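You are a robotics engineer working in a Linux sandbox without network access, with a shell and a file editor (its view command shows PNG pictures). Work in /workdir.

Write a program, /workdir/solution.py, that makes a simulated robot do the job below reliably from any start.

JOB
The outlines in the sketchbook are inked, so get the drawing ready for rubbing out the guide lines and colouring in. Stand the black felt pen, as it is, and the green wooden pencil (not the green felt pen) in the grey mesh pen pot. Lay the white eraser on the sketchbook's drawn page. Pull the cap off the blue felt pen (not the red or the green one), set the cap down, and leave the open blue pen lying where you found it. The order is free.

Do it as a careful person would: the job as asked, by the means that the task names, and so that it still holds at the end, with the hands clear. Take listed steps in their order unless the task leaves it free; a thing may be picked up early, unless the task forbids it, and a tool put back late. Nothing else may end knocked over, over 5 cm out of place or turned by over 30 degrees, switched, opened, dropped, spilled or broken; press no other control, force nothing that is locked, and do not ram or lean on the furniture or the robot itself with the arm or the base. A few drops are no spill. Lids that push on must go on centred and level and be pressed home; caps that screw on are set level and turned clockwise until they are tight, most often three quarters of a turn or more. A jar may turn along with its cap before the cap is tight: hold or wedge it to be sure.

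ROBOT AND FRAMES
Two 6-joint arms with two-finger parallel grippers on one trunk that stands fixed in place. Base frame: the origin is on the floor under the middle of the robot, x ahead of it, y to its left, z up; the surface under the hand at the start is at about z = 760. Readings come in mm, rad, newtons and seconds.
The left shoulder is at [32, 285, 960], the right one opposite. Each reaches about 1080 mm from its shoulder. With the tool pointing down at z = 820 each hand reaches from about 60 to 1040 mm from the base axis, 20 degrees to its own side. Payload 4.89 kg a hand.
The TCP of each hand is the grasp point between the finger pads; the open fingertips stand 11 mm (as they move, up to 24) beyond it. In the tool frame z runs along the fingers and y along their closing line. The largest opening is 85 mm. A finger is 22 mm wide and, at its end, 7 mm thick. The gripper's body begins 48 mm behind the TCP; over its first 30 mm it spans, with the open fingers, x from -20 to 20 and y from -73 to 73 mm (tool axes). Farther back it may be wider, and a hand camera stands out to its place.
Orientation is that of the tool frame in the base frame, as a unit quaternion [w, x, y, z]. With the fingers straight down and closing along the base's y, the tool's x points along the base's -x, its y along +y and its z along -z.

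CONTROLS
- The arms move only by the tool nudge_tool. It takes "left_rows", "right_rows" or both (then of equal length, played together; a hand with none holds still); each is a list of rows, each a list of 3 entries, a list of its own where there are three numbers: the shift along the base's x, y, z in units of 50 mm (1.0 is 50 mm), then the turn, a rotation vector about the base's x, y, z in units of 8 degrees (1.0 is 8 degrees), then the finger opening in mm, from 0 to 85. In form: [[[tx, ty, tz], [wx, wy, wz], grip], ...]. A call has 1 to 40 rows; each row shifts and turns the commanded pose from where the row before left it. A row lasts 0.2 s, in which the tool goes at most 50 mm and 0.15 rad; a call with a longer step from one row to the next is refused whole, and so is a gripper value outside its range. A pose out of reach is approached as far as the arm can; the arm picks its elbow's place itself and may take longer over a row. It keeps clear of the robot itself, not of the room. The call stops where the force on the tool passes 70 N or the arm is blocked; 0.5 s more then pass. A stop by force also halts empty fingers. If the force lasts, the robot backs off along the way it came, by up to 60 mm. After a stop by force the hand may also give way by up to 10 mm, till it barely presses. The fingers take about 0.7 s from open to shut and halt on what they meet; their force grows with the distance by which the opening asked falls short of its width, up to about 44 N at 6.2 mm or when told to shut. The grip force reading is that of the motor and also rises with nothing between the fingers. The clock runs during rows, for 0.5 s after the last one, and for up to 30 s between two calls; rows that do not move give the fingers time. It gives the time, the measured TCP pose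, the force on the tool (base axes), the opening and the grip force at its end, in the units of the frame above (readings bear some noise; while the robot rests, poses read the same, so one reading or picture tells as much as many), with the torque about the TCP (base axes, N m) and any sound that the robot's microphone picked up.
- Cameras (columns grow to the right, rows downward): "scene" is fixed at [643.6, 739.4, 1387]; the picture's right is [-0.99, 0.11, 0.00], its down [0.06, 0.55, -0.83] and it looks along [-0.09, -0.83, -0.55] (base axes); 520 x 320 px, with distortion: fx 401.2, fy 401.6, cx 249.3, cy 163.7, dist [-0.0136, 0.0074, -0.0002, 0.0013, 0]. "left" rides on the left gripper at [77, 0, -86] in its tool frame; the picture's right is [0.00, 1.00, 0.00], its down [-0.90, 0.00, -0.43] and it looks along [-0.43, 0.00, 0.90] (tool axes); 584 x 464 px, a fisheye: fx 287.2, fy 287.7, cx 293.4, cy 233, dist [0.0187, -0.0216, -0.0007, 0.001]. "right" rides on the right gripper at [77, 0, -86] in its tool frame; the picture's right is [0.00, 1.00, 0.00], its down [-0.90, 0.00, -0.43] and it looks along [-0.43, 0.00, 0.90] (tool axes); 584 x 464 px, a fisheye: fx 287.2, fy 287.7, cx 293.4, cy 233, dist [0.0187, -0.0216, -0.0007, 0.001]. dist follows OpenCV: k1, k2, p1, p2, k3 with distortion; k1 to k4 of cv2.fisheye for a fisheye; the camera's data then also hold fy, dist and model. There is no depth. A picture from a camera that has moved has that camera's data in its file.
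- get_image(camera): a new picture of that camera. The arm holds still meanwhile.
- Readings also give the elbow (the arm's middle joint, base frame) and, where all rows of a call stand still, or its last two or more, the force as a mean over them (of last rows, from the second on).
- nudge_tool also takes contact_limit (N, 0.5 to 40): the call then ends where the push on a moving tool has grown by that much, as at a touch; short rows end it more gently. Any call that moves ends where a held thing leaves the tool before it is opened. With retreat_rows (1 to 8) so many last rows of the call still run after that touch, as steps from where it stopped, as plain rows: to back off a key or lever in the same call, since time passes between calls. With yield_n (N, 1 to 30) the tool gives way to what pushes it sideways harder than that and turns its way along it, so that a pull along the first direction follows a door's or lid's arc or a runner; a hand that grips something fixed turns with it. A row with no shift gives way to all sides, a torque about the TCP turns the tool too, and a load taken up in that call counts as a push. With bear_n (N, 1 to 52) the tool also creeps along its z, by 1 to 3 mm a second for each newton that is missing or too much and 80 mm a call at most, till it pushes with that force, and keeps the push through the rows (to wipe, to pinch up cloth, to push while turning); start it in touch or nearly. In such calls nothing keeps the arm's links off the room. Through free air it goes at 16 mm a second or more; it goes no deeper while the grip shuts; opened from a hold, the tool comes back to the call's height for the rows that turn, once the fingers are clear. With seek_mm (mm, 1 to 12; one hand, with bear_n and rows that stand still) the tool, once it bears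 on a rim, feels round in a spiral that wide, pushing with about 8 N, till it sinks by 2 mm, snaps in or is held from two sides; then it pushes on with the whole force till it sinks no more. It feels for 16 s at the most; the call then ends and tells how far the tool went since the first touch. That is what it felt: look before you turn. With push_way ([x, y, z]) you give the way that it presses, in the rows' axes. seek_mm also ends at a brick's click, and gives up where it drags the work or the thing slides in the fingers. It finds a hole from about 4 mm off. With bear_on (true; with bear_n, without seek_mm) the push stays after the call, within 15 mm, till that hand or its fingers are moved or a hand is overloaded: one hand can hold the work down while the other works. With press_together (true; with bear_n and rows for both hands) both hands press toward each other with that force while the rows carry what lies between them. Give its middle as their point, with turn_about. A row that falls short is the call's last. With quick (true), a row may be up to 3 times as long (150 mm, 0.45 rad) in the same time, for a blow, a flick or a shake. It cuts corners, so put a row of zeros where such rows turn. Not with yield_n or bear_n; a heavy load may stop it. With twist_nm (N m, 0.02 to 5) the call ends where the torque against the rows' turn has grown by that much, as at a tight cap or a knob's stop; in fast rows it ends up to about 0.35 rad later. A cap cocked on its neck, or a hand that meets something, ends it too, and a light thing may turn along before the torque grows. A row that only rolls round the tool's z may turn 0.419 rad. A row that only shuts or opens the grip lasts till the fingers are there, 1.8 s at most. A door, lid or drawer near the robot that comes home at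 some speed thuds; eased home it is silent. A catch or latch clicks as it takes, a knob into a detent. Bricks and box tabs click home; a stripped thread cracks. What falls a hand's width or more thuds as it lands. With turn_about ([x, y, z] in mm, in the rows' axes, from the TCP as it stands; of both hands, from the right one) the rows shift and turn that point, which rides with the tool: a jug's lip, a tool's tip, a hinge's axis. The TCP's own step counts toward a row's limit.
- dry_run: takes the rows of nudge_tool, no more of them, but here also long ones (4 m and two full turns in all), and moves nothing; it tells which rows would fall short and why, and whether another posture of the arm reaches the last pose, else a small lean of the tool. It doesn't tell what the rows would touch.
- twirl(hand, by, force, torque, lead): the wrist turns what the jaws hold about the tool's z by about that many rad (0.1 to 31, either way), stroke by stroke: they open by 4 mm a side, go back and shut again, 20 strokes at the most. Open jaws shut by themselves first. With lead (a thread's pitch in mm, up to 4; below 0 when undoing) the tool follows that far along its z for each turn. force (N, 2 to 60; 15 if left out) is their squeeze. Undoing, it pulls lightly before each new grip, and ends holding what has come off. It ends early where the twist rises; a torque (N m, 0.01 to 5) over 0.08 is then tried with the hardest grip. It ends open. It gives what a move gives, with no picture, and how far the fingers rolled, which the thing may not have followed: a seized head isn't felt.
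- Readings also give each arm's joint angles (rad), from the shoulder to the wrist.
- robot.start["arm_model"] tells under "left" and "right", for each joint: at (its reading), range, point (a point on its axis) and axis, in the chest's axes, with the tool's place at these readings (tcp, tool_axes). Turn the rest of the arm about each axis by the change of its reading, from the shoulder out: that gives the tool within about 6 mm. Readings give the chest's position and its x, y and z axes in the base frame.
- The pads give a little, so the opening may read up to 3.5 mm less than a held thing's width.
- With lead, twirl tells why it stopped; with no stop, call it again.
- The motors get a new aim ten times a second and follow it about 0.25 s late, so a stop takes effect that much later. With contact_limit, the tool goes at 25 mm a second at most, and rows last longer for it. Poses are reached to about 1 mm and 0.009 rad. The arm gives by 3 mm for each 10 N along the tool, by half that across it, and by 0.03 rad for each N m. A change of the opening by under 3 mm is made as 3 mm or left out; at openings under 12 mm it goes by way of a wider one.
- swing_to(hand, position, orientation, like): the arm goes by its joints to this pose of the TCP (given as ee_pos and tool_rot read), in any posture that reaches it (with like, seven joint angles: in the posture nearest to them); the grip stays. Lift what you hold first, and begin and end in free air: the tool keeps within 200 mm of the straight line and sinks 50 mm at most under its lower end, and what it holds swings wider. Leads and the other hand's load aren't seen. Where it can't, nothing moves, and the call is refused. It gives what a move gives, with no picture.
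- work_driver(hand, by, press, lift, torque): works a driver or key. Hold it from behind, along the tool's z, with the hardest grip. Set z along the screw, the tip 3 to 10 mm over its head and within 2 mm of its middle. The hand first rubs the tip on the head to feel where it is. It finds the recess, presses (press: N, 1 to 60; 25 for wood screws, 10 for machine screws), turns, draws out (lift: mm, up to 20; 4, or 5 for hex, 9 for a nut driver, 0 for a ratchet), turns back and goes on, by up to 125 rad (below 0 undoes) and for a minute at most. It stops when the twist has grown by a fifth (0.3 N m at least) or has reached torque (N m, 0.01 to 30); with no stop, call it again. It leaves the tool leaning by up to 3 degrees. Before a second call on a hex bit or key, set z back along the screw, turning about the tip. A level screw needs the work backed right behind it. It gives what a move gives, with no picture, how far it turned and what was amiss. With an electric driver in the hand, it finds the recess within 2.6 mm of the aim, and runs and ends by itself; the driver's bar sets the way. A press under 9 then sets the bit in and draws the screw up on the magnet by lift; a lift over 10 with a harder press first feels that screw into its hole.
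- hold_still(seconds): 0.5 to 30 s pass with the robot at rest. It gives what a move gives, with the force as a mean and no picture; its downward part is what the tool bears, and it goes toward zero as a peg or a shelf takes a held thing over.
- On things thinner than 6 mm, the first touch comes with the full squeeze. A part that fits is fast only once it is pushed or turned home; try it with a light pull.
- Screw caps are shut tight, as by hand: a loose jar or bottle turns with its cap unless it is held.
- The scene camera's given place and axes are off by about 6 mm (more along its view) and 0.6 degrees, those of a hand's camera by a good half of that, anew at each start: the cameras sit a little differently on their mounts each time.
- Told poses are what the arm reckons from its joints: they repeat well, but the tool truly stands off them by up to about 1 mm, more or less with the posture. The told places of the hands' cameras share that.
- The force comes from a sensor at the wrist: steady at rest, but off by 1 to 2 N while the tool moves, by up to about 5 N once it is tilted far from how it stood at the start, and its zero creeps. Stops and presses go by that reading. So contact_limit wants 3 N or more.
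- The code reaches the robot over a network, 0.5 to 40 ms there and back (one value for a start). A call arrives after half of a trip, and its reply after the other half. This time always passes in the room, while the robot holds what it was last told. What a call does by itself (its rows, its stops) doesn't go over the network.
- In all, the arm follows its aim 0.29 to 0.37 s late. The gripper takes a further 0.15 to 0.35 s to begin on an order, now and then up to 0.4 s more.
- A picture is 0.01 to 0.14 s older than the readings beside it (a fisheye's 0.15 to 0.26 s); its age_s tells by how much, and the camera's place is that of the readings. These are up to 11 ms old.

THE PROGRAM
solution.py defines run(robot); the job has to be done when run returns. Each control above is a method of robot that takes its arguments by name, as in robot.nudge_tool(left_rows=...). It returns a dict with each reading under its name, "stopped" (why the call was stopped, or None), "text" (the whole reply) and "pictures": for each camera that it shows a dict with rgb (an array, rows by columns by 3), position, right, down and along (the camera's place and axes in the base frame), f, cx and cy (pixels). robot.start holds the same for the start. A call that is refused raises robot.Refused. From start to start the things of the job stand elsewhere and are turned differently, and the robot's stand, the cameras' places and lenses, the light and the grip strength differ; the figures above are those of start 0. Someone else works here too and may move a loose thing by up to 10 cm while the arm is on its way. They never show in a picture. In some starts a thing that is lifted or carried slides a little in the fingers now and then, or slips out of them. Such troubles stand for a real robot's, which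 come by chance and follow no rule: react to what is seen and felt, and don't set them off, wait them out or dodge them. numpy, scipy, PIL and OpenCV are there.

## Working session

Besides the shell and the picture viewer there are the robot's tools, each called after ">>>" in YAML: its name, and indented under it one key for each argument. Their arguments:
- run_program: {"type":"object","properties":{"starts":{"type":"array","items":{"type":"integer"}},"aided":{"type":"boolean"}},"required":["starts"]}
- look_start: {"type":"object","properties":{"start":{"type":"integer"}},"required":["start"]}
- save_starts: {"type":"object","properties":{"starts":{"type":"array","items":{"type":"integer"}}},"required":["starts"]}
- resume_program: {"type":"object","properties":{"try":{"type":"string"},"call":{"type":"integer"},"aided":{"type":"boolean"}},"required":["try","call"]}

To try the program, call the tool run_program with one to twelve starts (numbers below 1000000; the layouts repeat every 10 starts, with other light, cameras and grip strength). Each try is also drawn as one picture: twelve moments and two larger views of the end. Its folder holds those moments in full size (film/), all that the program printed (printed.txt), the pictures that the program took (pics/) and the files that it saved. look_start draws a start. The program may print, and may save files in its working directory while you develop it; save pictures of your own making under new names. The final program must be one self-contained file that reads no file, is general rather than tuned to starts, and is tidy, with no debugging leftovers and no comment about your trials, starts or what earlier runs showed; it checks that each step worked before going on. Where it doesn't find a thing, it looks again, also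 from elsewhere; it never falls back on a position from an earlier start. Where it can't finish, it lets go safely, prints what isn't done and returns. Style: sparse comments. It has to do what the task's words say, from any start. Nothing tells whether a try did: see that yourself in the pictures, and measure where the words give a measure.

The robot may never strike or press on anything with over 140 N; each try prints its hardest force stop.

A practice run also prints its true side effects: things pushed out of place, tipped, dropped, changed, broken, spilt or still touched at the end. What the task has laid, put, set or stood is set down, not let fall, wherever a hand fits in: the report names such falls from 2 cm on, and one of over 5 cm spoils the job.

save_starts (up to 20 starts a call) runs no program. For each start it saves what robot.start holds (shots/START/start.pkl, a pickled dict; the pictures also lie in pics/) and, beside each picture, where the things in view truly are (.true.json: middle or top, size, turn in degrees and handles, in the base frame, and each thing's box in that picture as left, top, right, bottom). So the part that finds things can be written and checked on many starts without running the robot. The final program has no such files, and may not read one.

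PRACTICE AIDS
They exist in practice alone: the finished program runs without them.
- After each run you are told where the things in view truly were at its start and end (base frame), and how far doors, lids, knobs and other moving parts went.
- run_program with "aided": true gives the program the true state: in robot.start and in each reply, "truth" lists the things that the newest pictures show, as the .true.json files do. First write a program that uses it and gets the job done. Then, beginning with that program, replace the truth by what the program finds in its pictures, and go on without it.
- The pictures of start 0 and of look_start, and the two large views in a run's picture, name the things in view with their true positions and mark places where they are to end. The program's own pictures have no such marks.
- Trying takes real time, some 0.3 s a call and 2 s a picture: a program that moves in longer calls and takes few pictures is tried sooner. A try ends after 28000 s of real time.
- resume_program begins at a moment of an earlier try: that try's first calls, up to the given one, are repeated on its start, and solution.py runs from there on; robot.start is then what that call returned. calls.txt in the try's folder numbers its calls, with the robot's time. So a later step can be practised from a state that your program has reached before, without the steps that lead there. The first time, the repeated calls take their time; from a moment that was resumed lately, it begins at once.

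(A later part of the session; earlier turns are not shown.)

```bash
cd /workdir; cat src/p1_geom.py src/p2_vision.py
```

```text
"""Tidy the drawing desk: uncap the blue pen, stand the black pen and the pencil in the pot,
and lay the eraser on the sketchbook's page. Lengths are in mm, angles in degrees."""
from dataclasses import dataclass, replace
from functools import cached_property, lru_cache
from itertools import product

import cv2
import numpy as np
from scipy.spatial.distance import cdist
from scipy.spatial.transform import Rotation

HANDS = ("left", "right")
UP = np.array([0.0, 0.0, 1.0])
TABLE = 760.0
PAGE = TABLE + 16.0
PAGE_HALF = np.array([105.0, 74.0])
POT_RADIUS, POT_FLOOR, POT_RIM = 40.0, TABLE + 4.0, TABLE + 98.0
DESK = (380, 1260, -700, 740)  # x and y range of all that is looked at

BLUE, OPEN_BLUE, CAP = "blue pen", "open blue pen", "cap"
BLACK, PENCIL, ERASER, POT, BOOK = "black pen", "pencil", "eraser", "pot", "sketchbook"
# Rear end, front end, width and height of the things that get handled.
SIZE = {BLUE: (-71.5, 89.5, 9.0, 9.6), OPEN_BLUE: (-71.5, 71.5, 9.0, 9.0),
        CAP: (-22.5, 22.5, 13.0, 11.0), BLACK: (-71.5, 71.5, 9.0, 9.0),
        PENCIL: (-85.0, 85.0, 7.0, 7.0), ERASER: (-31.0, 31.0, 22.0, 12.0)}


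class Trouble(Exception):
    """A step went wrong and has to be looked at again."""


# ---------------------------------------------------------------- geometry

def other(hand):
    return HANDS[hand == "left"]


def half_height(kind):
    return SIZE[kind][3] / 2 if kind in SIZE else 0.0


def wrap(angle):
    return (angle + 180.0) % 360.0 - 180.0


def towards(angle):
    a = np.radians(angle)
    return np.array([np.cos(a), np.sin(a), 0.0])


def bearing(v):
    return np.degrees(np.arctan2(v[1], v[0]))


def norm(v):
    return np.linalg.norm(v, axis=-1)


def beads(a, b, radius, spacing=8.0):
    """Spheres (x, y, z, radius) along a line."""
    line = np.linspace(a, b, int(norm(np.subtract(b, a)) / spacing) + 2)
    return np.column_stack([line, np.full(len(line), radius)])


def gap(a, b):
    """The least distance between two sets of spheres."""
    if not len(a) or not len(b):
        return np.inf
    return (cdist(a[:, :3], b[:, :3]) - a[:, 3:] - b[:, 3]).min()


def joined(sets):
    return np.vstack([np.empty((0, 4)), *sets])


@dataclass(eq=False)
class Pose:
    """A tool pose with a level closing line. The camera trails the heading, and a positive
    lean swings the fingers towards it."""
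    at: np.ndarray
    heading: float
    lean: float = 0.0

    @cached_property
    def axes(self):
        ahead, c, s = towards(self.heading), np.cos(np.radians(self.lean)), np.sin(np.radians(self.lean))
        return np.array([-c * ahead - s * UP, towards(self.heading + 90), s * ahead - c * UP]).T

    def moved(self, shift):
        return replace(self, at=self.at + shift)

    def backed(self, distance):
        return self.moved(-distance * self.axes[:, 2])

    def world(self, points):
        out = np.array(points, float)
        out[..., :3] = out[..., :3] @ self.axes.T + self.at
        return out

    def local(self, points):
        out = np.array(points, float)
        out[..., :3] = (out[..., :3] - self.at) @ self.axes
        return out


@dataclass(eq=False)
class Thing:
    """Something lying level; `at` is its middle and `angle` points to its front end."""
    kind: str
    at: np.ndarray
    angle: float = 0.0
    score: float = 1.0

    def point(self, along, across=0.0):
        return self.at + along * towards(self.angle) + across * towards(self.angle + 90)

    def offset(self, point):
        shift = np.asarray(point)[..., :2] - self.at[:2]
        return shift @ np.array([towards(self.angle)[:2], towards(self.angle + 90)[:2]]).T

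    @property
    def ends(self):
        return np.array([self.point(s) for s in SIZE[self.kind][:2]])

    @cached_property
    def spheres(self):
        if self.kind == POT:
            return np.array([(*(self.at + 33 * towards(a) + z * UP), 9)
                             for a in range(0, 360, 24) for z in np.linspace(10, POT_RIM - TABLE - 7, 6)])
        if self.kind == BOOK:
            return np.vstack([beads(self.point(-105, y) - 8 * UP, self.point(100, y) - 8 * UP, 8, 16)
                              for y in np.linspace(-68, 68, 9)])
        rear, front, width, height = SIZE[self.kind]
        r, side = height / 2, (width - height) / 2
        return np.vstack([beads(self.point(rear + r, y), self.point(front - r, y), r)
                          for y in ((-side, side) if side > 0.5 else (0.0,))])


def fingertip(opening):
    """How far the fingertips stand beyond the TCP; they swing out on a parallelogram."""
    return np.sqrt(57.5 ** 2 - (opening / 2 - 5.5) ** 2) - 34.0


def finger_drop(opening, lean):
    """How far the lowest corner of the fingers lies under the TCP."""
    return fingertip(opening) * np.cos(np.radians(lean)) + 11 * abs(np.sin(np.radians(lean)))


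PADS = 12
CAMERA = np.array([77.0, 0.0, -86.0])


@lru_cache(None)
def hand_shape(opening):
    """The gripper as spheres in the tool frame, the finger pads first."""
    half, tip = opening / 2, fingertip(opening)
    pads, links = [], []
    for s, x in product((-1, 1), repeat=2):
        pads += [(7 * x, s * (half + 4), tip - 4, 4), (6 * x, s * (half + 5), tip - 15, 6),
                 (5 * x, s * (half + 6), tip - 28, 7)]
        links += [(9 * x, s * (half / 2 + 12), tip - 66, 12)]
    for s in (-1, 1):
        knuckle = np.array([0, s * (half + 25), tip - 50])
        crank = np.array([0, s * (55 + opening / 12), -63 - opening * 0.28])
        links += [(0, s * (half + 11), tip - 44, 14), (*knuckle, 11), (*(knuckle + crank) / 2, 11),
                  (*crank, 11), (0, s * 40, -78, 14), (0, s * 15, -70, 24),
                  (-42, s * 12, -88, 18), (-42, s * 12, -112, 18)]
    body = [(0, 0, z, 41) for z in range(-110, -280, -32)]
    return np.array(pads + links + body + [(83, 0, -98, 24), (52, 0, -118, 12)], float)


class Arm:
    """Closed-form kinematics of one arm in its elbow-up posture."""

    def __init__(self, model, chest):
        point, axis = np.array(model["point"]) + chest, np.array(model["axis"])
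        pitch_axis = axis[1] * np.sign(np.cross(point[5] - point[0], axis[1])[2])
        flat = point - np.outer((point - point[0]) @ pitch_axis, pitch_axis)
        self.base = point[0]
        self.side = (point[5] - point[0]) @ pitch_axis
        self.upper, self.fore = norm(flat[3] - flat[1]), norm(flat[4] - flat[3])
        self.wrist = abs((point[6] - point[5]) @ axis[5])
        self.tool = abs((np.array(model["tcp"]) + chest - point[5]) @ axis[6])
        self.roll_limit = np.degrees(model["range"][6][1]) - 8

    def azimuth(self, pose):
        to_wrist = pose.backed(self.tool).at - self.base
        return bearing(to_wrist) - np.degrees(np.arcsin(self.side / max(norm(to_wrist[:2]), 200)))

    def unwrapped(self, pose):
        """The heading, counted so that blending two of them never winds up the wrist."""
        azimuth = self.azimuth(pose)
        return azimuth + wrap(pose.heading - azimuth)

    def links(self, pose, slack=10.0):
        """The forearm and wrist as spheres, or None where the pose is out of reach."""
        (x, y, z), azimuth = pose.axes.T, self.azimuth(pose)
        ahead, left = towards(azimuth), towards(azimuth + 90)
        link = np.cross(z, left)
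        if norm(link) < 0.4:
            return None
        link /= norm(link)
        if abs(np.degrees(np.arctan2(-y @ link, -x @ link))) > self.roll_limit:
            return None
        centre = pose.at - self.tool * z
        bend = centre - self.wrist * link
        end = bend - self.side * left
        out, up = (end - self.base) @ ahead, end[2] - self.base[2]
        span = np.hypot(out, up)
        if not 260 < span < self.upper + self.fore - slack:
            return None
        rise = np.arctan2(up, out) + np.arccos(
            min(1.0, (self.upper ** 2 + span ** 2 - self.fore ** 2) / (2 * self.upper * span)))
        elbow = self.base + self.upper * (np.cos(rise) * ahead + np.sin(rise) * UP)
        if link @ (end - elbow) < -0.2 * self.fore:
            return None
        stub = np.sign(self.side) * 25 * left
        return np.vstack([beads(elbow, end, 48, 50), beads(end - stub, bend, 46, 40),
                          beads(bend - 25 * link, centre, 44, 40)])


# ---------------------------------------------------------------- vision

# Weights on log red, green and blue.
LIGHT = np.array([1, 1, 1]) / 3
BLUENESS = np.array([-0.6, -0.4, 1.0])
GREENNESS = np.array([-0.7, 1.0, -0.3])
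TINT = np.zeros(3)  # stands for any hue


def channel(colours, weights):
    return (colours @ weights if weights.any() else np.ptp(colours, axis=-1)).astype(np.float32)


class View:
    """One picture of a hand's camera, in log colours against their median, without the robot."""

    def __init__(self, picture, robot_spheres=()):
        self.camera = picture
        self.eye = np.array(picture["position"], float)
        self.axes = np.array([picture["right"], picture["down"], picture["along"]], float)
        self.image = np.log(picture["rgb"].astype(np.float32) + 6.0)
        self.hidden = np.ones(self.image.shape[:2], np.uint8)
        cv2.circle(self.hidden, (int(picture["cx"]), int(picture["cy"])), int(1.06 * picture["f"]), 0, -1)
        for *centre, radius in robot_spheres:
            ray = np.array(centre) - self.eye
            if norm(ray) > radius + 30 and ray @ self.axes[2] > 0:
                size = 1.1 * picture["f"] * np.arcsin(min(1.0, (radius + 4) / norm(ray)))
                cv2.circle(self.hidden, self.project(np.array(centre)).astype(int).tolist(), int(size), 1, -1)
        self.image -= np.median(self.image[::4, ::4][self.hidden[::4, ::4] == 0], axis=0)
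        self.masked = np.where(self.hidden[..., None], np.float32(np.nan), self.image)

    def project(self, points):
        x, y, z = np.moveaxis((points - self.eye) @ self.axes.T, -1, 0)
        r = np.hypot(x, y) + 1e-9
        theta = np.minimum(np.arctan2(r, z), 1.6)
        scale = theta * (1 + theta ** 2 * np.polyval(self.camera["dist"][3::-1], theta ** 2)) / r
        return np.stack([self.camera["cx"] + self.camera["f"] * scale * x,
                         self.camera["cy"] + self.camera["fy"] * scale * y], -1)

    def sample(self, points):
        """Log colours at a 2-D array of points; NaN where they can't be seen."""
        pixels = self.project(points).astype(np.float32)
        return cv2.remap(self.masked, pixels, None, cv2.INTER_LINEAR, borderValue=(np.nan,) * 3)

    def plan(self, box, z, step=1):
        """The picture as a map of the level plane at height z, indexed [x, y]."""
        x, y = np.meshgrid(np.arange(*box[:2], step), np.arange(*box[2:], step), indexing="ij")
        image = self.sample(np.dstack([x, y, np.full(x.shape, z)]))
        image[np.hypot(x - self.eye[0], y - self.eye[1]) > 2.6 * (self.eye[2] - z)] = np.nan
        return image

    def box(self, near=None, reach=0):
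        centre = self.eye if near is None else near
        reach = reach or 1.6 * (self.eye[2] - TABLE)
        x, y = (np.clip([centre[i] - reach, centre[i] + reach], *DESK[2 * i:2 * i + 2]) for i in (0, 1))
        return tuple(int(v) for v in (x[0], max(x[1], x[0] + 8), y[0], max(y[1], y[0] + 8)))


def known_mean(values, axis=-1):
    count = np.isfinite(values).sum(axis)
    return np.where(count > 0, np.nansum(values, axis) / np.maximum(count, 1), np.nan)


def morph(image, operation, size):
    filled = np.nan_to_num(image, nan=float(known_mean(image.ravel())))
    kernel = cv2.getStructuringElement(cv2.MORPH_ELLIPSE if size < 10 else cv2.MORPH_RECT, (size, size))
    return cv2.morphologyEx(filled, operation, kernel) + 0 * image


@dataclass(eq=False)
class Mark:
    """A feature of a thing: across `points`, the colour `weights` exceed by about `level` on
    the side against `normals`. With `apart`, the two samples keep that distance."""
    points: np.ndarray
    normals: np.ndarray
    weights: np.ndarray
    level: float
    apart: float = 0.0
    rise: float = 0.0


def edge(a, b, normal, weights, level, count=4, apart=0.0):
    return Mark(np.linspace(a, b, count), np.tile(normal, (count, 1)), weights, level, apart)


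def sides(start, stop, half, weights, level, pieces):
    cuts = np.linspace(start, stop, pieces + 1)
    return [edge((a + 3, s * half), (b - 3, s * half), (0, s), weights, level)
            for a, b in zip(cuts, cuts[1:]) for s in (-1, 1)]


def end(x, facing, weights, level, half=1.0, apart=0.0):
    return edge((x, -half), (x, half), (facing, 0), weights, level, 3, apart)


def patch(inside, outside, weights, level):
    shift = np.subtract(outside, inside)
    middle = np.add(inside, outside) / 2
    return Mark(middle[None], shift[None] / norm(shift), weights, level, norm(shift))


def ring(middle, radius, weights, level, apart=0.0, rise=0.0):
    ways = np.array([towards(a)[:2] for a in range(0, 360, 8)])
    return Mark(middle + radius * ways, ways, weights, level, apart, rise)


def raised(rise, *marks):
    return [replace(mark, rise=rise) for mark in marks]


BARREL = sides(-52, 44, 4.5, BLUENESS, 0.35, 3) + raised(4, end(-52.5, -1, BLUENESS, 0.35))
MARKS = {
    BLUE: BARREL + raised(4, end(44.5, 1, BLUENESS, 0.35), patch((38, 0), (56, 0), BLUENESS, 0.35))
    + [patch((87.5, 0), (97, 0), BLUENESS - LIGHT, 0.25)],
    OPEN_BLUE: BARREL + [patch((52, 0), (52, 11), BLUENESS - LIGHT, 0.4), patch((40, 0), (87, 0), BLUENESS, 0.35)],
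    CAP: sides(-22, 18, 5.5, LIGHT, 0.08, 1)
    + [end(19, -1, BLUENESS - LIGHT, 0.3), end(22.5, 1, BLUENESS - LIGHT, 0.3), end(-22.5, -1, LIGHT, 0.08)],
    BLACK: sides(-52, 50, 4.5, -LIGHT, 0.3, 3) + [patch((52, 0), (78, 0), -LIGHT, 0.3)]
    + raised(4, end(-52.5, -1, -LIGHT, 0.4), patch((-45, 0), (-62, 0), -LIGHT, 0.6),
             *(patch((-62, 0), (-62, y), LIGHT, 0.15) for y in (-10, 10))),
    PENCIL: sides(-85, 64, 3.5, GREENNESS - LIGHT / 4, 0.3, 4)
    + [end(-85, -1, GREENNESS - LIGHT / 4, 0.3), end(64, 1, GREENNESS - LIGHT / 4, 0.3),
       patch((68, 0), (68, 10), -BLUENESS, 0.08)],
    ERASER: sides(-30, 30, 11, LIGHT, 0.08, 2) + [end(-30, -1, LIGHT, 0.08, 7), end(30, 1, LIGHT, 0.08, 7)]
    + [edge((-22, 3 * s), (0, 3 * s), (0, s), -LIGHT, 0.1, 8, 6) for s in (-1, 1)],
    POT: [ring(0, 40, -LIGHT, 0.1, rise=POT_RIM - TABLE - 3), ring(0, 40, -LIGHT, 0.1, rise=2),
          ring(0, 40, -LIGHT, 0.2, 40, rise=2)],
    BOOK: [edge((-85, 74 * s), (95, 74 * s), (0, s), LIGHT + 2 * BLUENESS, 0.15, 16) for s in (-1, 1)]
    + [edge((105, -65), (105, 65), (1, 0), LIGHT + 2 * BLUENESS, 0.15, 12), ring((33, -3), 44, TINT, 0.25, 40)],
}
# Points that have no hue, with the most tint that they may show.
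GREY = {BLACK: (np.linspace((-45, 0), (45, 0), 12), 0.2), ERASER: (np.linspace((-26, 0), (26, 0), 12), 0.1),
        POT: (ring(0, 20, TINT, 0).points, 0.12)}
# Where in each thing the seed points of the search lie, and the score that counts as found.
SEED_AT = {BOOK: (33.0, -3.0), ERASER: (-11.0, 0.0)}
ENOUGH = {BLUE: 0.6, OPEN_BLUE: 0.6, CAP: 0.5, BLACK: 0.6, PENCIL: 0.6, ERASER: 0.5, POT: 0.55, BOOK: 0.55}


def seed_map(kind, image):
    """Places that might belong to such a thing."""
    if kind in (BLUE, OPEN_BLUE, PENCIL):
        return morph(channel(image, GREENNESS if kind == PENCIL else BLUENESS), cv2.MORPH_TOPHAT, 17) > 0.12
    if kind == BLACK:
        return morph(channel(image, LIGHT), cv2.MORPH_BLACKHAT, 17) > 0.5
    if kind == CAP:
        return morph(channel(image, LIGHT), cv2.MORPH_TOPHAT, 17) > 0.15
    if kind == ERASER:
        return morph(channel(image, LIGHT), cv2.MORPH_BLACKHAT, 11) > 0.06
    if kind == BOOK:
        return cv2.blur(np.float32(channel(image, TINT) > 0.35), (61, 61)) > 0.45
    return np.ones(image.shape[:2], bool)


class Matcher:
    """Scores placements (x, y, angle) of one kind of thing in one view."""

    def __init__(self, view, kind, box, ground, whole):
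        z = ground + half_height(kind) * (2 if kind == ERASER else 1)
        self.kind, self.origin, self.marks, self.whole = kind, np.array(box[::2]), MARKS[kind], whole
        plans = {rise: view.plan(box, z + rise) for rise in {m.rise for m in self.marks}}
        self.eye, self.colours = view.eye, plans[min(plans)]
        if kind == BLACK:  # its glint would split the barrel
            plans = {rise: np.dstack([morph(c, cv2.MORPH_OPEN, 5) for c in cv2.split(plan)])
                     for rise, plan in plans.items()}
        self.plan = plans[min(plans)]
        maps = {}
        for m in self.marks:
            key = (m.rise, *m.weights)
            if key not in maps:
                maps[key] = cv2.GaussianBlur(channel(plans[m.rise], m.weights), (3, 3), 0.7)
        self.maps = [maps[(m.rise, *m.weights)] for m in self.marks]

    def read(self, image, places, points):
        p = ((places[:, :2] - self.origin) @ [1, 1j])[:, None] + np.exp(1j * np.radians(places[:, 2:])) * (points @ [1, 1j])
        return cv2.remap(image, p.imag.astype(np.float32), p.real.astype(np.float32), cv2.INTER_LINEAR,
                         borderValue=(np.nan,) * 3)

    def parts(self, places, apart, softness=1.0):
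        """How well each mark shows, and how much of it is hidden."""
        fits, hidden = [], []
        for mark, image in zip(self.marks, self.maps):
            shift = (mark.apart or apart) / 2 * mark.normals
            step = self.read(image, places, mark.points - shift) - self.read(image, places, mark.points + shift)
            hidden.append(np.isnan(step).mean(1))
            if self.kind == POT and mark is self.marks[0]:  # the rim shows only where it is the outline
                step[(self.eye[:2] - places[:, :2]) @ mark.normals.T > POT_RADIUS] = np.nan
            fits.append(known_mean(np.tanh(step / (mark.level * softness))))
        return np.array(fits).T, np.array(hidden).T

    def score(self, places, apart):
        if len(places) > 20000:
            return np.concatenate([self.score(half, apart) for half in np.array_split(places, 2)])
        fits, hidden = self.parts(places, apart)
        worst = np.sort(np.nan_to_num(fits, nan=1.0), 1)[:, :2].mean(1)
        score = (known_mean(fits) + worst) / 2 - (0.6 * hidden.max(1) if self.whole else 0.2 * hidden.mean(1))
        if self.kind in GREY:
            points, allowed = GREY[self.kind]
            colour = np.nan_to_num(known_mean(self.read(self.colours, places, points), 1))
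            score -= 3 * np.maximum(0, channel(colour, TINT) - allowed)
        return np.where(hidden.mean(1) < 0.6, score, -1.0)

    def refine(self, place):
        steps = np.array(list(product((0, -1, 1, -2, 2), repeat=3)), float)
        steps[:, 2] *= self.kind != POT
        for size, apart in ((2.0, 6.0), (1.0, 5.0), (0.5, 3.0), (0.25, 3.0)):
            tries = place + size * steps
            place = tries[np.nan_to_num(self.parts(tries, apart, 3.0)[0], nan=0.2).mean(1).argmax()]
        return place


def detect(view, kind, ground, near=None, within=0.0, whole=True):
    """The best match for a thing that rests at the height `ground`, anywhere or `within` of `near`."""
    matcher = Matcher(view, kind, view.box(near, within and within + 130), ground, whole)
    if np.isfinite(matcher.plan[..., 0]).sum() < 1000:
        return None
    seeds = np.argwhere(seed_map(kind, matcher.plan)[::3, ::3]) * 3 + matcher.origin
    turn = {POT: 360, ERASER: 10, CAP: 10}.get(kind, 4)
    sx, sy = SEED_AT.get(kind, (0.0, 0.0))
    places = np.vstack([np.column_stack([seeds - (sx * towards(a) + sy * towards(a + 90))[:2],
                                         np.full(len(seeds), a)]) for a in range(0, 360, turn)])
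    if within:
        places = places[norm(places[:, :2] - near[:2]) <= within]
    if not len(places):
        return None
    scores, best = matcher.score(places, 7.0), None
    for _ in range(4):
        start = places[scores.argmax()]
        scores[(norm(places[:, :2] - start[:2]) < 8) & (abs(wrap(places[:, 2] - start[2])) < 20)] = -2
        x, y, angle = place = matcher.refine(start)
        score = matcher.score(place[None], 5.0)[0]
        if best is None or score > best.score:
            best = Thing(kind, np.array([x, y, ground + half_height(kind)]), wrap(angle), score)
    return best


def still_there(view, thing):
    """How well the thing shows within a few mm of its place, partly hidden as it may be."""
    matcher = Matcher(view, thing.kind, view.box(thing.at, 130), thing.at[2] - half_height(thing.kind), False)
    shifts = np.array(list(product(range(-8, 9, 2), range(-8, 9, 2), (-4, -2, 0, 2, 4))))
    return matcher.score(shifts + (*thing.at[:2], thing.angle), 6.0).max()


def standing_in(view, pot, kind):
    """The score, foot and top of the best match for a pen that leans in the pot."""
    length = SIZE[kind][1] - SIZE[kind][0]
    weights, level = (GREENNESS, 0.25) if kind == PENCIL else (-LIGHT - 2 * GREENNESS, 0.3)
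    stations = np.linspace(22, length - 22, 14)[:, None]

    def ends(lines):
        foot = pot.at + np.insert(lines[:, :2], 2, POT_FLOOR - TABLE, 1)
        way = pot.at + np.insert(lines[:, 2:], 2, POT_RIM - TABLE, 1) - foot
        return foot, way / norm(way)[:, None]

    def scores(lines, apart):
        foot, way = ends(lines)
        middle = foot[:, None] + stations * way[:, None]
        across = np.cross(way, foot - view.eye)
        end_on = norm(across) < 0.25 * norm(foot - view.eye)
        across = (across / norm(across)[:, None])[:, None]
        left, right, *inside = (view.sample(middle + y * across) @ weights for y in (-apart, apart, -2.5, 0, 2.5))
        fit = np.tanh((np.max(inside, 0) - np.maximum(left, right)) / level)
        return np.nan_to_num(fit).mean(1) - end_on

    disc = [p for p in product(range(-35, 36, 5), repeat=2) if np.hypot(*p) < 36]
    lines = np.array([(*foot, *rim) for foot in disc for rim in disc if np.hypot(*rim) > 20], float)
    lines = lines[np.argsort(-scores(lines, 8.5))[:20]]
    lines = (lines[:, None] + list(product((-2, 0, 2), repeat=4))).reshape(-1, 4)
    fits = scores(lines, 7.0)
    (foot,), (way,) = ends(lines[[fits.argmax()]])
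    return fits.max(), np.array([foot, foot + length * way])


def distance_to(mask):
    return cv2.distanceTransform((~mask).astype(np.uint8), cv2.DIST_L2, 5)


def bare_votes(view, step):
    """A map of the desk: above zero where the view shows the bare table, below where it doesn't."""
    plan = cv2.resize(view.plan(DESK, TABLE, step / 2), None, fx=0.5, fy=0.5, interpolation=cv2.INTER_AREA)
    seen = np.isfinite(plan[..., 0])
    odd = plan @ LIGHT < -0.6
    for weights, level in ((LIGHT, 0.2), (BLUENESS, 0.15), (GREENNESS, 0.1)):
        highest, lowest = (cv2.dilate(np.nan_to_num(s * channel(plan, weights), nan=-9), np.ones((3, 3)))
                           for s in (1, -1))
        odd |= seen & (highest + lowest > level)
    plain = seen & (distance_to(odd) * step > 8)
    _, labels = cv2.connectedComponents(plain.astype(np.uint8), connectivity=4)
    table = plain & (labels == np.bincount(labels[plain], minlength=1).argmax())
    x, y = np.indices(seen.shape) * step + (DESK[::2] - view.eye[:2])[:, None, None]
    return (table * 2.0 - 1.0) * seen * (1 + (x ** 2 + y ** 2) / (view.eye[2] - TABLE) ** 2) ** -2
```

```bash
cd /workdir; cat src/p3_motion.py src/p4_plan.py
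```

```text
# ---------------------------------------------------------------- the desk, as far as it is known

CELL = 4
CARRY = TABLE + 34.0  # clears all that lies flat
CLUTTER = TABLE + 55.0  # taken as the height of whatever else stands about


class Desk:
    def __init__(self):
        self.things, self.standing = {}, {}
        self.cells = np.dstack(np.meshgrid(np.arange(*DESK[:2], CELL), np.arange(*DESK[2:], CELL), indexing="ij"))
        self.votes = np.zeros(self.cells.shape[:2])
        self.explained = np.zeros(self.cells.shape[:2], bool)
        self.space = self.votes.copy()

    def chart(self, view=None):
        if view:
            self.votes += bare_votes(view, CELL)
        clutter = cv2.morphologyEx(((self.votes <= 0) & ~self.explained).astype(np.uint8),
                                   cv2.MORPH_OPEN, np.ones((3, 3)))
        self.space = CELL * distance_to(clutter > 0)

    def note(self, thing):
        self.things[thing.kind] = thing
        for x, y, _, radius in thing.spheres:
            self.explained |= norm(self.cells - (x, y)) < radius + (30 if thing.kind == POT else 20)
        self.chart()

    def room(self, points):
        """The level distance from unknown things."""
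        index = np.clip((points[:, :2] - DESK[::2]) / CELL, 0, np.subtract(self.space.shape, 1)).astype(int)
        return self.space[index[:, 0], index[:, 1]]

    def on_page(self, points, margin=0.0):
        book = self.things.get(BOOK)
        return book is not None and (abs(book.offset(points)) < PAGE_HALF - margin).all()

    def ground(self, point):
        return PAGE if self.on_page(point) else TABLE

    def tall(self):
        pot = [self.things[POT].spheres] if POT in self.things else []
        return joined(pot + [beads(*ends, 7, 12) for ends in self.standing.values()])

    def flat(self, *but):
        return joined(thing.spheres for kind, thing in self.things.items() if kind not in (POT, *but))

    def headroom(self, spheres):
        z, radius = spheres[:, 2], spheres[:, 3]
        over_clutter = np.hypot(self.room(spheres), np.maximum(z - CLUTTER, 0)) - radius - 6
        return min(over_clutter.min(), (z - radius).min() - CARRY)


# ---------------------------------------------------------------- the robot

@dataclass(eq=False)
class Load:
    """What a hand holds: its two ends and its spheres in the tool frame."""
    kind: str
    ends: np.ndarray
    spheres: np.ndarray
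    width: float

    def lying(self, pose):
        rear, front = pose.world(self.ends)
        first, last = SIZE[self.kind][:2]
        return Thing(self.kind, rear + (front - rear) * first / (first - last), bearing(front - rear))


class Rig:
    """Moves the hands along routes that keep clear of the desk's things and of each other."""

    def __init__(self, robot, desk):
        self.robot, self.desk, self.reading = robot, desk, robot.start
        chest = np.array(robot.start["chest position"])
        self.arms = {hand: Arm(robot.start["arm_model"][hand], chest) for hand in HANDS}
        self.opening = {hand: int(min(85, round(self.width(hand)))) for hand in HANDS}
        self.load = dict.fromkeys(HANDS)
        self.pose, self.aim = {}, {}
        for hand in HANDS:
            self.sync(hand)

    def width(self, hand):
        return self.reading[hand + "_grip_width"]

    def sync(self, hand):
        at = np.array(self.reading[hand + "_ee_pos"], float)
        axes = Rotation.from_quat(np.roll(self.reading[hand + "_tool_rot"], -1)).as_matrix()
        heading = bearing(axes[:, 1]) - 90
        self.aim[hand] = at, axes
        self.pose[hand] = Pose(at, heading, np.degrees(np.arctan2(axes[:, 2] @ towards(heading), -axes[2, 2])))

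    def body(self, hand, pose, opening, load=None, slack=10.0):
        """Hand, load and forearm as spheres, or None where the pose is out of reach."""
        links = self.arms[hand].links(pose, slack)
        if links is None:
            return None
        shape = hand_shape(round(load.width) if load else opening)
        return joined([pose.world(joined([shape, load.spheres]) if load else shape), links])

    def occupied(self, hand):
        body = self.body(hand, self.pose[hand], self.opening[hand], self.load[hand], -20)
        return self.pose[hand].world(hand_shape(85)) if body is None else body

    def view(self, hand):
        picture = self.robot.get_image(camera=hand)["pictures"][hand]
        return View(picture, joined([self.pose[hand].world(hand_shape(round(max(self.width(hand), 0)))),
                                     self.occupied(other(hand))]))

    def row(self, hand, pose):
        at, axes = self.aim[hand]
        turn = Rotation.from_matrix(pose.axes @ axes.T).as_rotvec(degrees=True)
        self.aim[hand], self.pose[hand] = (pose.at, pose.axes), pose
        return [((pose.at - at) / 50).tolist(), (turn / 8).tolist(), float(self.opening[hand])]

    def play(self, hand, path, **options):
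        """Runs through the poses, one a row, and tells why the arm stopped early, if it did."""
        for first in range(0, len(path), 40):
            rows = [self.row(hand, pose) for pose in path[first:first + 40]]
            try:
                self.reading = self.robot.nudge_tool(**{hand + "_rows": rows}, **options)
            except self.robot.Refused as refusal:
                self.sync(hand)
                raise Trouble(f"a move was refused: {refusal}")
            if self.reading["stopped"]:
                self.sync(hand)
                break
        self.check_loads()
        return self.reading["stopped"]

    def check_loads(self):
        for hand, load in self.load.items():
            if load and self.width(hand) < min(load.width / 2, 6):
                self.load[hand] = None
                if not self.load[other(hand)] or self.load[other(hand)].kind != load.kind:
                    lost = load.lying(self.pose[hand])
                    lost.at[2] = self.desk.ground(lost.at) + half_height(load.kind)
                    self.desk.things[load.kind] = lost
                raise Trouble(f"the {load.kind} slipped out of the {hand} hand")

    def numbers(self, hand, pose):
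        return np.array([*pose.at, self.arms[hand].unwrapped(pose), pose.lean])

    def paced(self, hand, keys, step, ease=3):
        """Poses for the rows of a path through the keys, with a soft start and end."""
        keys = np.array([self.numbers(hand, pose) for pose in [self.pose[hand], *keys]])
        change = np.diff(keys, axis=0)
        rows = np.maximum(norm(change[:, :3]) / step, norm(change[:, 3:]) / min(7.5, 2 + step / 5)) + 1e-6
        count = int(np.ceil(rows.sum())) + ease - 1
        speed = np.minimum(np.minimum(np.arange(1, count + 1), np.arange(count, 0, -1)), ease)
        times = np.cumsum(speed) / speed.sum() * rows.sum()
        path = np.array([np.interp(times, np.cumsum([0, *rows]), column) for column in keys.T]).T
        return [Pose(p[:3], p[3], p[4]) for p in path]

    def move(self, hand, *keys, step=15.0):
        stopped = self.play(hand, self.paced(hand, keys, step) + [keys[-1]])
        if stopped:
            raise Trouble(f"the {hand} hand was stopped: {stopped}")

    def feel(self, hand, *keys, step=2.5):
        """Creeps on until the hand touches something, and tells whether it did."""
        return bool(self.play(hand, self.paced(hand, keys, step, 1), contact_limit=3))

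    def grip(self, hand, opening):
        if opening != self.opening[hand]:
            self.opening[hand] = opening
            self.play(hand, [self.pose[hand]] * 3)

    def travel(self, hand, goal):
        route = self.route(hand, goal)
        if route is None and not self.load[other(hand)]:
            self.park(other(hand))
            route = self.route(hand, goal)
        if route is None:
            raise Trouble(f"the {hand} hand finds no way")
        self.move(hand, *route, goal, step=25.0 if self.load[hand] else 42.0)
        self.sync(hand)
        if norm(self.pose[hand].at - goal.at) > 4 or abs(wrap(self.pose[hand].heading - goal.heading)) > 3:
            raise Trouble(f"the {hand} hand fell short")

    def rest(self, hand):
        return Pose(np.array([480.0, 450.0 if hand == "left" else -450.0, TABLE + 280]), 0.0)

    def park(self, hand):
        route = self.route(hand, self.rest(hand))
        if route is None:
            raise Trouble(f"the {hand} hand can't get out of the way")
        if norm(self.pose[hand].at - self.rest(hand).at) > 20:
            self.move(hand, *route, self.rest(hand), step=42.0)
            self.sync(hand)

    def route(self, hand, goal):
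        """Key poses of the best way to the goal: low where the hand carries something."""
        start, end = self.numbers(hand, self.pose[hand]), self.numbers(hand, goal)
        aside = towards(bearing(end - start) + 90)
        best, least = None, np.inf
        for bend in (0, -70, 70, -140, 140, -240, 240):
            length = 2 * np.hypot(norm(end[:2] - start[:2]) / 2, bend)
            if length >= least:
                break
            s = np.linspace(0, 1, int(max(length / 25, norm(end[3:] - start[3:]) / 8)) + 2)
            line = start + np.outer(s, end - start)
            line[:, :3] += np.outer(np.sin(np.pi * s), bend * aside)
            if self.load[hand]:
                line[:, 4] = start[4] + (end[4] - start[4]) * s ** 3
                line[:, 2] = min(start[2], end[2])
            else:
                line[:, 2] += np.sin(np.pi * s) * np.clip(TABLE + 150 - line[:, 2], 0, length / 3)
            poses = self.cleared(hand, line, start[2], end[2])
            if poses:
                heights = np.array([pose.at[2] for pose in poses])
                cost = length + (heights - line[:, 2]).mean() * (length / 40 if self.load[hand] else 1)
                if cost < least:
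                    best, least = poses, cost
        return best

    def cleared(self, hand, line, first, last):
        """The line of poses, lifted wherever something is in the way; None if that doesn't help."""
        tall, rival = self.desk.tall(), self.occupied(other(hand))

        def margins(numbers, z):
            pose = Pose(np.array([*numbers[:2], z]), *numbers[3:])
            body = self.body(hand, pose, self.opening[hand], self.load[hand], 3)
            if body is None:
                return np.full(3, -np.inf)
            return np.array([gap(body, tall) - 15, gap(body, rival) - 20, self.desk.headroom(body)])

        # Close to either end, the way may be as tight as that end is.
        share = np.clip(1 - norm(line[:, None, :2] - line[[0, -1], :2]) / 60, 0, 1)
        tight = np.clip([margins(line[0], first), margins(line[-1], last)], -30, 0) - 1
        tight[:, 2] = 0
        allowed = np.minimum(share[:, :1] * tight[0], share[:, 1:] * tight[1])
        heights = []
        for numbers, limit in zip(line, allowed):
            z = next((z for z in np.arange(numbers[2], TABLE + 400, 8) if (margins(numbers, z) >= limit).all()), None)
            if z is None:
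                return None
            heights.append(z)
        heights[0], heights[-1] = max(heights[0], first), max(heights[-1], last)
        apart = np.maximum(abs(np.subtract.outer(*[np.arange(len(line))] * 2)) - 1, 0)
        heights = (np.array(heights) - 22 * apart).max(1)
        if all((margins(numbers, z) >= limit).all() for numbers, z, limit in zip(line, heights, allowed)):
            return [Pose(np.array([*numbers[:2], z]), *numbers[3:]) for numbers, z in zip(line, heights)]
        return None


# ---------------------------------------------------------------- planning

HOVER = 32.0
PULL = 42.0
RELEASE = 22  # the opening that lets a pen go in the pot
BY_THE_TIP = {BLACK: 41.0, PENCIL: 53.0}  # where a pen is held to stand it tip up
MIDDLE = np.array([620.0, -150.0])  # both hands work with ease about here


@dataclass(eq=False)
class Grip:
    hand: str
    pose: Pose
    width: float
    cost: float = 0.0

    @property
    def opening(self):
        return int(self.width + 22)

    def load(self, thing):
        return Load(thing.kind, self.pose.local(thing.ends), self.pose.local(thing.spheres), self.width)


def follow(pose, old, new):
    """The pose that is to `new` what the given one is to `old`."""
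    return Pose(new.point(*old.offset(pose.at)) + (pose.at[2] - old.at[2]) * UP,
                pose.heading + new.angle - old.angle, pose.lean)


def cheapest(options):
    """The rest of the (cost, ...) tuple with the lowest finite cost, or None."""
    best = min(options, key=lambda option: option[0], default=(np.inf,))
    return best[1:] if np.isfinite(best[0]) else None


def share_seen(pose, points, blockers):
    """The share of the points that the hand's camera would show."""
    eye = pose.world(CAMERA)
    rays = points - eye
    lengths = norm(rays)[:, None]
    rays = rays / lengths
    x, y, z = (rays @ pose.axes).T
    off_axis = np.arccos(np.clip(0.9 * z - 0.43 * x, -1, 1))
    framed = (off_axis < 0.9) & (off_axis * abs(0.9 * x + 0.43 * z) < 0.74 * np.sin(off_axis))
    blockers = blockers[norm(blockers[:, :3] - eye) > blockers[:, 3] + 30]
    along = np.clip(rays @ (blockers[:, :3] - eye).T, 0, lengths)
    blocked = norm(eye + along[..., None] * rays[:, None] - blockers[:, :3]) < 1.1 * blockers[:, 3] + 5
    return (framed & ~blocked.any(1)).mean()


class Planner:
    def __init__(self, rig, desk):
        self.rig, self.desk = rig, desk

    def twist(self, hand, pose):
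        return abs(wrap(pose.heading - self.rig.arms[hand].azimuth(pose)))

    def free(self, hand, pose):
        body = self.rig.body(hand, pose, 85, self.rig.load[hand])
        return body is not None and gap(body, self.desk.tall()) > 20 and self.desk.headroom(body) > 0

    def look(self, thing, tried):
        """A hand and a pose for a close look at the thing, unlike those already tried."""
        options = []
        points = thing.spheres[:: 1 + len(thing.spheres) // 30, :3]
        blockers = self.desk.tall() if thing.kind != POT else joined([])
        nearest = 190 if thing.kind in (POT, BOOK) or tried else 140
        for hand, turn, lean, distance in product(HANDS, (0, -35, 35, -70, 70, -110, 110), (0, 20, 35),
                                                  (nearest, nearest + 45, nearest + 100)):
            outward = thing.at - self.rig.arms[hand].base
            pose = Pose(np.zeros(3), bearing(outward) + turn, lean)
            pose = pose.moved(thing.at - pose.world((17, 0, distance)))
            cost = (0.2 * abs(turn) + 0.3 * distance + 0.2 * abs(outward[1])
                    + abs(lean - np.interp(thing.at[0], (780, 900), (0, 20)))
                    + sum(60 for old in tried if norm(old.world(CAMERA) - pose.world(CAMERA)) < 70))
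            options.append((cost, hand, pose))
        for _, hand, pose in sorted(options, key=lambda option: option[0]):
            if self.free(hand, pose) and share_seen(pose, points, joined([blockers, pose.world(hand_shape(85))])) > 0.97:
                return hand, pose
        raise Trouble(f"there is no place from which to look at the {thing.kind}")

    def look_back(self, hand, entry):
        """A pose beside the entry to the pot from which the loaded hand sees it."""
        load, points = self.rig.load[hand], self.desk.things[POT].spheres[::3, :3]
        options = []
        for distance, turn, lean, rise in product((50, 80, 110), range(-90, 91, 30), (0, 15, 30), (5, 35)):
            pose = replace(entry, lean=entry.lean + lean)
            pose = pose.moved(distance * towards(entry.heading + turn) + rise * UP)
            if self.free(hand, pose):
                seen = share_seen(pose, points, pose.world(hand_shape(round(load.width))))
                options.append((distance + rise + 2 * lean + 0.3 * norm(pose.at - self.rig.pose[hand].at)
                                + np.maximum(0, 100 - self.desk.room(pose.world(load.ends))).max() - 900 * seen, pose))
        return (cheapest(options) or [entry])[0]

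    def strain(self, grip, but):
        """What it costs to work at this pose, among all things `but` some; infinite if it can't be."""
        hand, pose = grip.hand, grip.pose
        body = self.rig.body(hand, pose, grip.opening)
        if body is None or self.rig.arms[hand].links(pose.moved((HOVER + 10) * UP)) is None:
            return np.inf
        pads, rest = body[:PADS], body[PADS:]
        margin = min(gap(body, self.desk.tall()) - 8, gap(pads, self.desk.flat(*but)) - 3,
                     gap(rest, self.desk.flat(*(kind for kind in but if kind != BOOK))) - 3,
                     (rest[:, 2] - rest[:, 3]).min() - TABLE - 6)
        low = body[body[:, 2] - body[:, 3] < CLUTTER]
        crowding = np.max(low[:, 3] + 5 - self.desk.room(low), initial=0)
        return (np.inf if margin < 0 else 3 * max(0, 12 - margin) + crowding + 0.5 * abs(pose.lean)
                + 0.06 * self.twist(hand, pose) + 10 * (self.rig.arms[hand].links(pose, 30) is None))

    def grips(self, thing, places, leans, turns=(0, 180), hands=HANDS):
        """Ways to take a lying thing, the easiest first."""
        rear, front, width, _ = SIZE[thing.kind]
        on_book, grips = thing.at[2] > PAGE, []
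        for hand, along, lean, turn in product(hands, places, leans, turns):
            at, lengthwise = thing.point(along), turn % 180 != 0
            if lengthwise and along:
                continue
            grip = Grip(hand, None, front - rear if lengthwise else width)
            at[2] += finger_drop(grip.opening, lean) - half_height(thing.kind)
            grip.pose = Pose(at, thing.angle + turn, lean)
            grip.cost = (self.strain(grip, [thing.kind] + [BOOK] * int(on_book))
                         + 0.6 * abs(along - places[0]) + 25 * lengthwise)
            grips.append(grip)
        return sorted((grip for grip in grips if grip.cost < np.inf), key=lambda grip: grip.cost)

    def laying(self, grip, thing, spots):
        """(cost, pose) for laying the gripped thing on each of the (cost, thing) spots."""
        for cost, spot in spots:
            pose = follow(grip.pose, thing, spot)
            but = [thing.kind] + [BOOK] * int(spot.at[2] > PAGE)
            yield (cost + self.strain(replace(grip, pose=pose), but)
                   + 0.04 * abs(wrap(spot.angle - thing.angle)), pose)

    def page_spots(self):
        book, spots = self.desk.things[BOOK], []
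        others = self.desk.flat(ERASER, BOOK)
        for along, across, turn in product((0, -20, 20, -40, 40), (0, -16, 16, -32, 32), range(0, 360, 20)):
            spot = Thing(ERASER, book.point(along, across) + half_height(ERASER) * UP, book.angle + turn)
            if self.desk.on_page(spot.spheres, 20) and gap(spot.spheres, others) > 8:
                spots.append((np.hypot(along, across), spot))
        return spots

    def table_spots(self, thing, near, turns, avoid=()):
        """Bare places for the thing about a point."""
        others, spots = joined([self.desk.flat(thing.kind), self.desk.tall(), *avoid]), []
        for x, y, turn in product(range(-200, 201, 25), range(-200, 201, 25), turns):
            spot = Thing(thing.kind, np.array([near[0] + x, near[1] + y, TABLE + half_height(thing.kind)]),
                         thing.angle + turn)
            if self.desk.room(spot.spheres).min() > 35 and gap(spot.spheres, others) > 30:
                spots.append((0.3 * np.hypot(x, y), spot))
        return sorted(spots, key=lambda spot: spot[0])[:150]

    def shifting(self, thing, spots):
        """A grip and the pose to which it takes the thing, for the best of the spots."""
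        eraser = thing.kind == ERASER
        grips = self.grips(thing, (0, -14, 14) if eraser else (0, -25, 25, -50), (0, 15, 25, 35, 45),
                           (0, 180, 90, -90) if eraser else (0, 180))
        best, seen = None, set()
        for grip in grips:
            key = grip.hand, grip.pose.lean, grip.width
            if key not in seen or len(spots) == 1:
                seen.add(key)
                for cost, pose in self.laying(grip, thing, spots):
                    if grip.cost + cost < (best[0] if best else np.inf):
                        best = grip.cost + cost, grip, pose
        return best and best[1:]

    def apart(self, grip, mate):
        """The gap between two hands that work together, and while either one hovers."""
        gaps = []
        for rise, mate_rise in ((0, 0), (HOVER, 0), (0, HOVER)):
            gaps.append(gap(self.rig.body(grip.hand, grip.pose.moved(rise * UP), grip.opening),
                            self.rig.body(mate.hand, mate.pose.moved(mate_rise * UP), mate.opening)))
        return min(gaps)

    def uncapping(self, pen):
        """The grip on the barrel, the place where the pen lies for the pull, and the grip on the cap."""
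        holds = self.grips(pen, (-30, -45, -15), (15, 25, -15, -25, -35))
        places = [(0.0, pen)] + [(30 + cost + 0.2 * abs(wrap(spot.angle - pen.angle)), spot) for cost, spot
                                 in self.table_spots(pen, pen.at, (0, 90 - pen.angle, -90 - pen.angle))[::3]]
        best = (np.inf,)
        for place_cost, place in places:
            if place_cost + holds[0].cost > best[0] if holds else True:
                break
            for pull in self.grips(place, (67,), (15, 25, -15, -25, -35)):
                pull.width = SIZE[CAP][2]
                pulled = replace(pull, pose=pull.pose.moved(PULL * towards(place.angle)))
                cap = Thing(CAP, place.point(67 + PULL), place.angle)
                if gap(cap.spheres, self.desk.flat(BLUE)) < 8:
                    continue
                pull_cost = place_cost + max(pull.cost, self.strain(pulled, [BLUE]))
                for hold in holds:
                    if hold.hand != pull.hand and pull_cost + hold.cost < best[0]:
                        held = replace(hold, pose=follow(hold.pose, pen, place))
                        cost = pull_cost + max(hold.cost, self.strain(held, [BLUE]))
                        margin = self.apart(held, pull) if cost < best[0] else 0
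                        if margin > 12 and cost + max(0, 22 - margin) < best[0]:
                            best = cost + max(0, 22 - margin), hold, place, pull
        return cheapest([best])

    def insertions(self, hand, load, heading):
        """(cost, entry, final) poses that bring the pen's rear end to the floor of the pot."""
        pot, (foot, top) = self.desk.things[POT], load.ends
        rim = np.array([(*(pot.at + 38 * towards(a) + (POT_RIM - TABLE - 2) * UP), 2.5) for a in range(0, 360, 8)])
        standing = joined(beads(*ends, 4.5) for ends in self.desk.standing.values())
        in_hand = np.degrees(np.arctan2(top[0] - foot[0], foot[2] - top[2]))
        sides = (0, -8, 8, -15, 15) if len(standing) else (0,)
        for angle, (tilt, run), side in product(range(-180, 180, 15), ((12, 14), (20, 19)), sides):
            pose = Pose(np.zeros(3), angle, tilt - in_hand)
            middle = pot.at + side * towards(angle + 90) - pose.world(foot)
            entry = pose.moved(middle + (POT_RIM + 18 - TABLE) * UP)
            final = pose.moved(middle + run * towards(angle) + (POT_FLOOR - TABLE) * UP)
            body = self.rig.body(hand, final, RELEASE)
            if body is None or any(self.rig.arms[hand].links(p) is None for p in (entry, final.backed(60))):
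                continue
            way = joined(final.moved(s * (entry.at - final.at)).world(load.spheres) for s in (0, 0.3, 0.6, 1))
            margins = np.array([gap(body, joined([rim, standing])), 31.5 - np.hypot(run, side), gap(way, standing)])
            if margins[0] > 3:
                yield ((np.maximum(0, (16, 16, 14) - margins) ** 2).sum() / 3 + 0.6 * abs(pose.lean)
                       + 0.06 * (abs(wrap(angle - heading)) + self.twist(hand, final)), entry, final)

    def meetings(self, grip, pen):
        """(cost, offering pose, the other hand's grip, the pen as offered) for handing a pen over."""
        taker = other(grip.hand)
        for x, y, turn in product((0, 70, -70), (0, -80, 80, 160, 260), (0, -30, 30)):
            offered = Thing(pen.kind, np.array([*(MIDDLE + (x, y)), CARRY + 6]),
                            (90 if taker == "left" else -90) + turn)
            offer = replace(grip, pose=follow(grip.pose, pen, offered))
            cost = (self.strain(offer, [pen.kind]) + 0.05 * norm(offered.at - pen.at)
                    + np.maximum(0, 120 - self.desk.room(offered.spheres)).max() / 4)
            if cost < np.inf:
                take = Grip(taker, Pose(offered.point(BY_THE_TIP[pen.kind]), offered.angle + 180, 40).backed(9),
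                            grip.width)
                cost += self.strain(take, [pen.kind])
                margin = self.apart(offer, take) if cost < np.inf else 0
                if margin > 12:
                    yield cost + 2 * max(0, 28 - margin), offer.pose, take, offered

    def potting(self, pen):
        """A grip on the pen, and how the other hand takes it over; a grip off the table is the last resort."""
        def ending(grip, thing):
            return min((cost for cost, *_ in self.insertions(grip.hand, grip.load(thing), grip.pose.heading)),
                       default=np.inf)

        options = [(grip.cost + ending(grip, pen) + 150, grip, None)
                   for grip in self.grips(pen, (BY_THE_TIP[pen.kind] - 4,), (30,), (180,))]
        for hand in HANDS:
            for grip in self.grips(pen, (-32, -20, -48), (0, 15, -15, 25, -25), hands=[hand])[:10]:
                meeting = min(self.meetings(grip, pen), key=lambda m: m[0], default=None)
                if meeting:
                    options.append((grip.cost + meeting[0] + ending(*meeting[2:]), grip, meeting[1:]))
        return cheapest(options)
```

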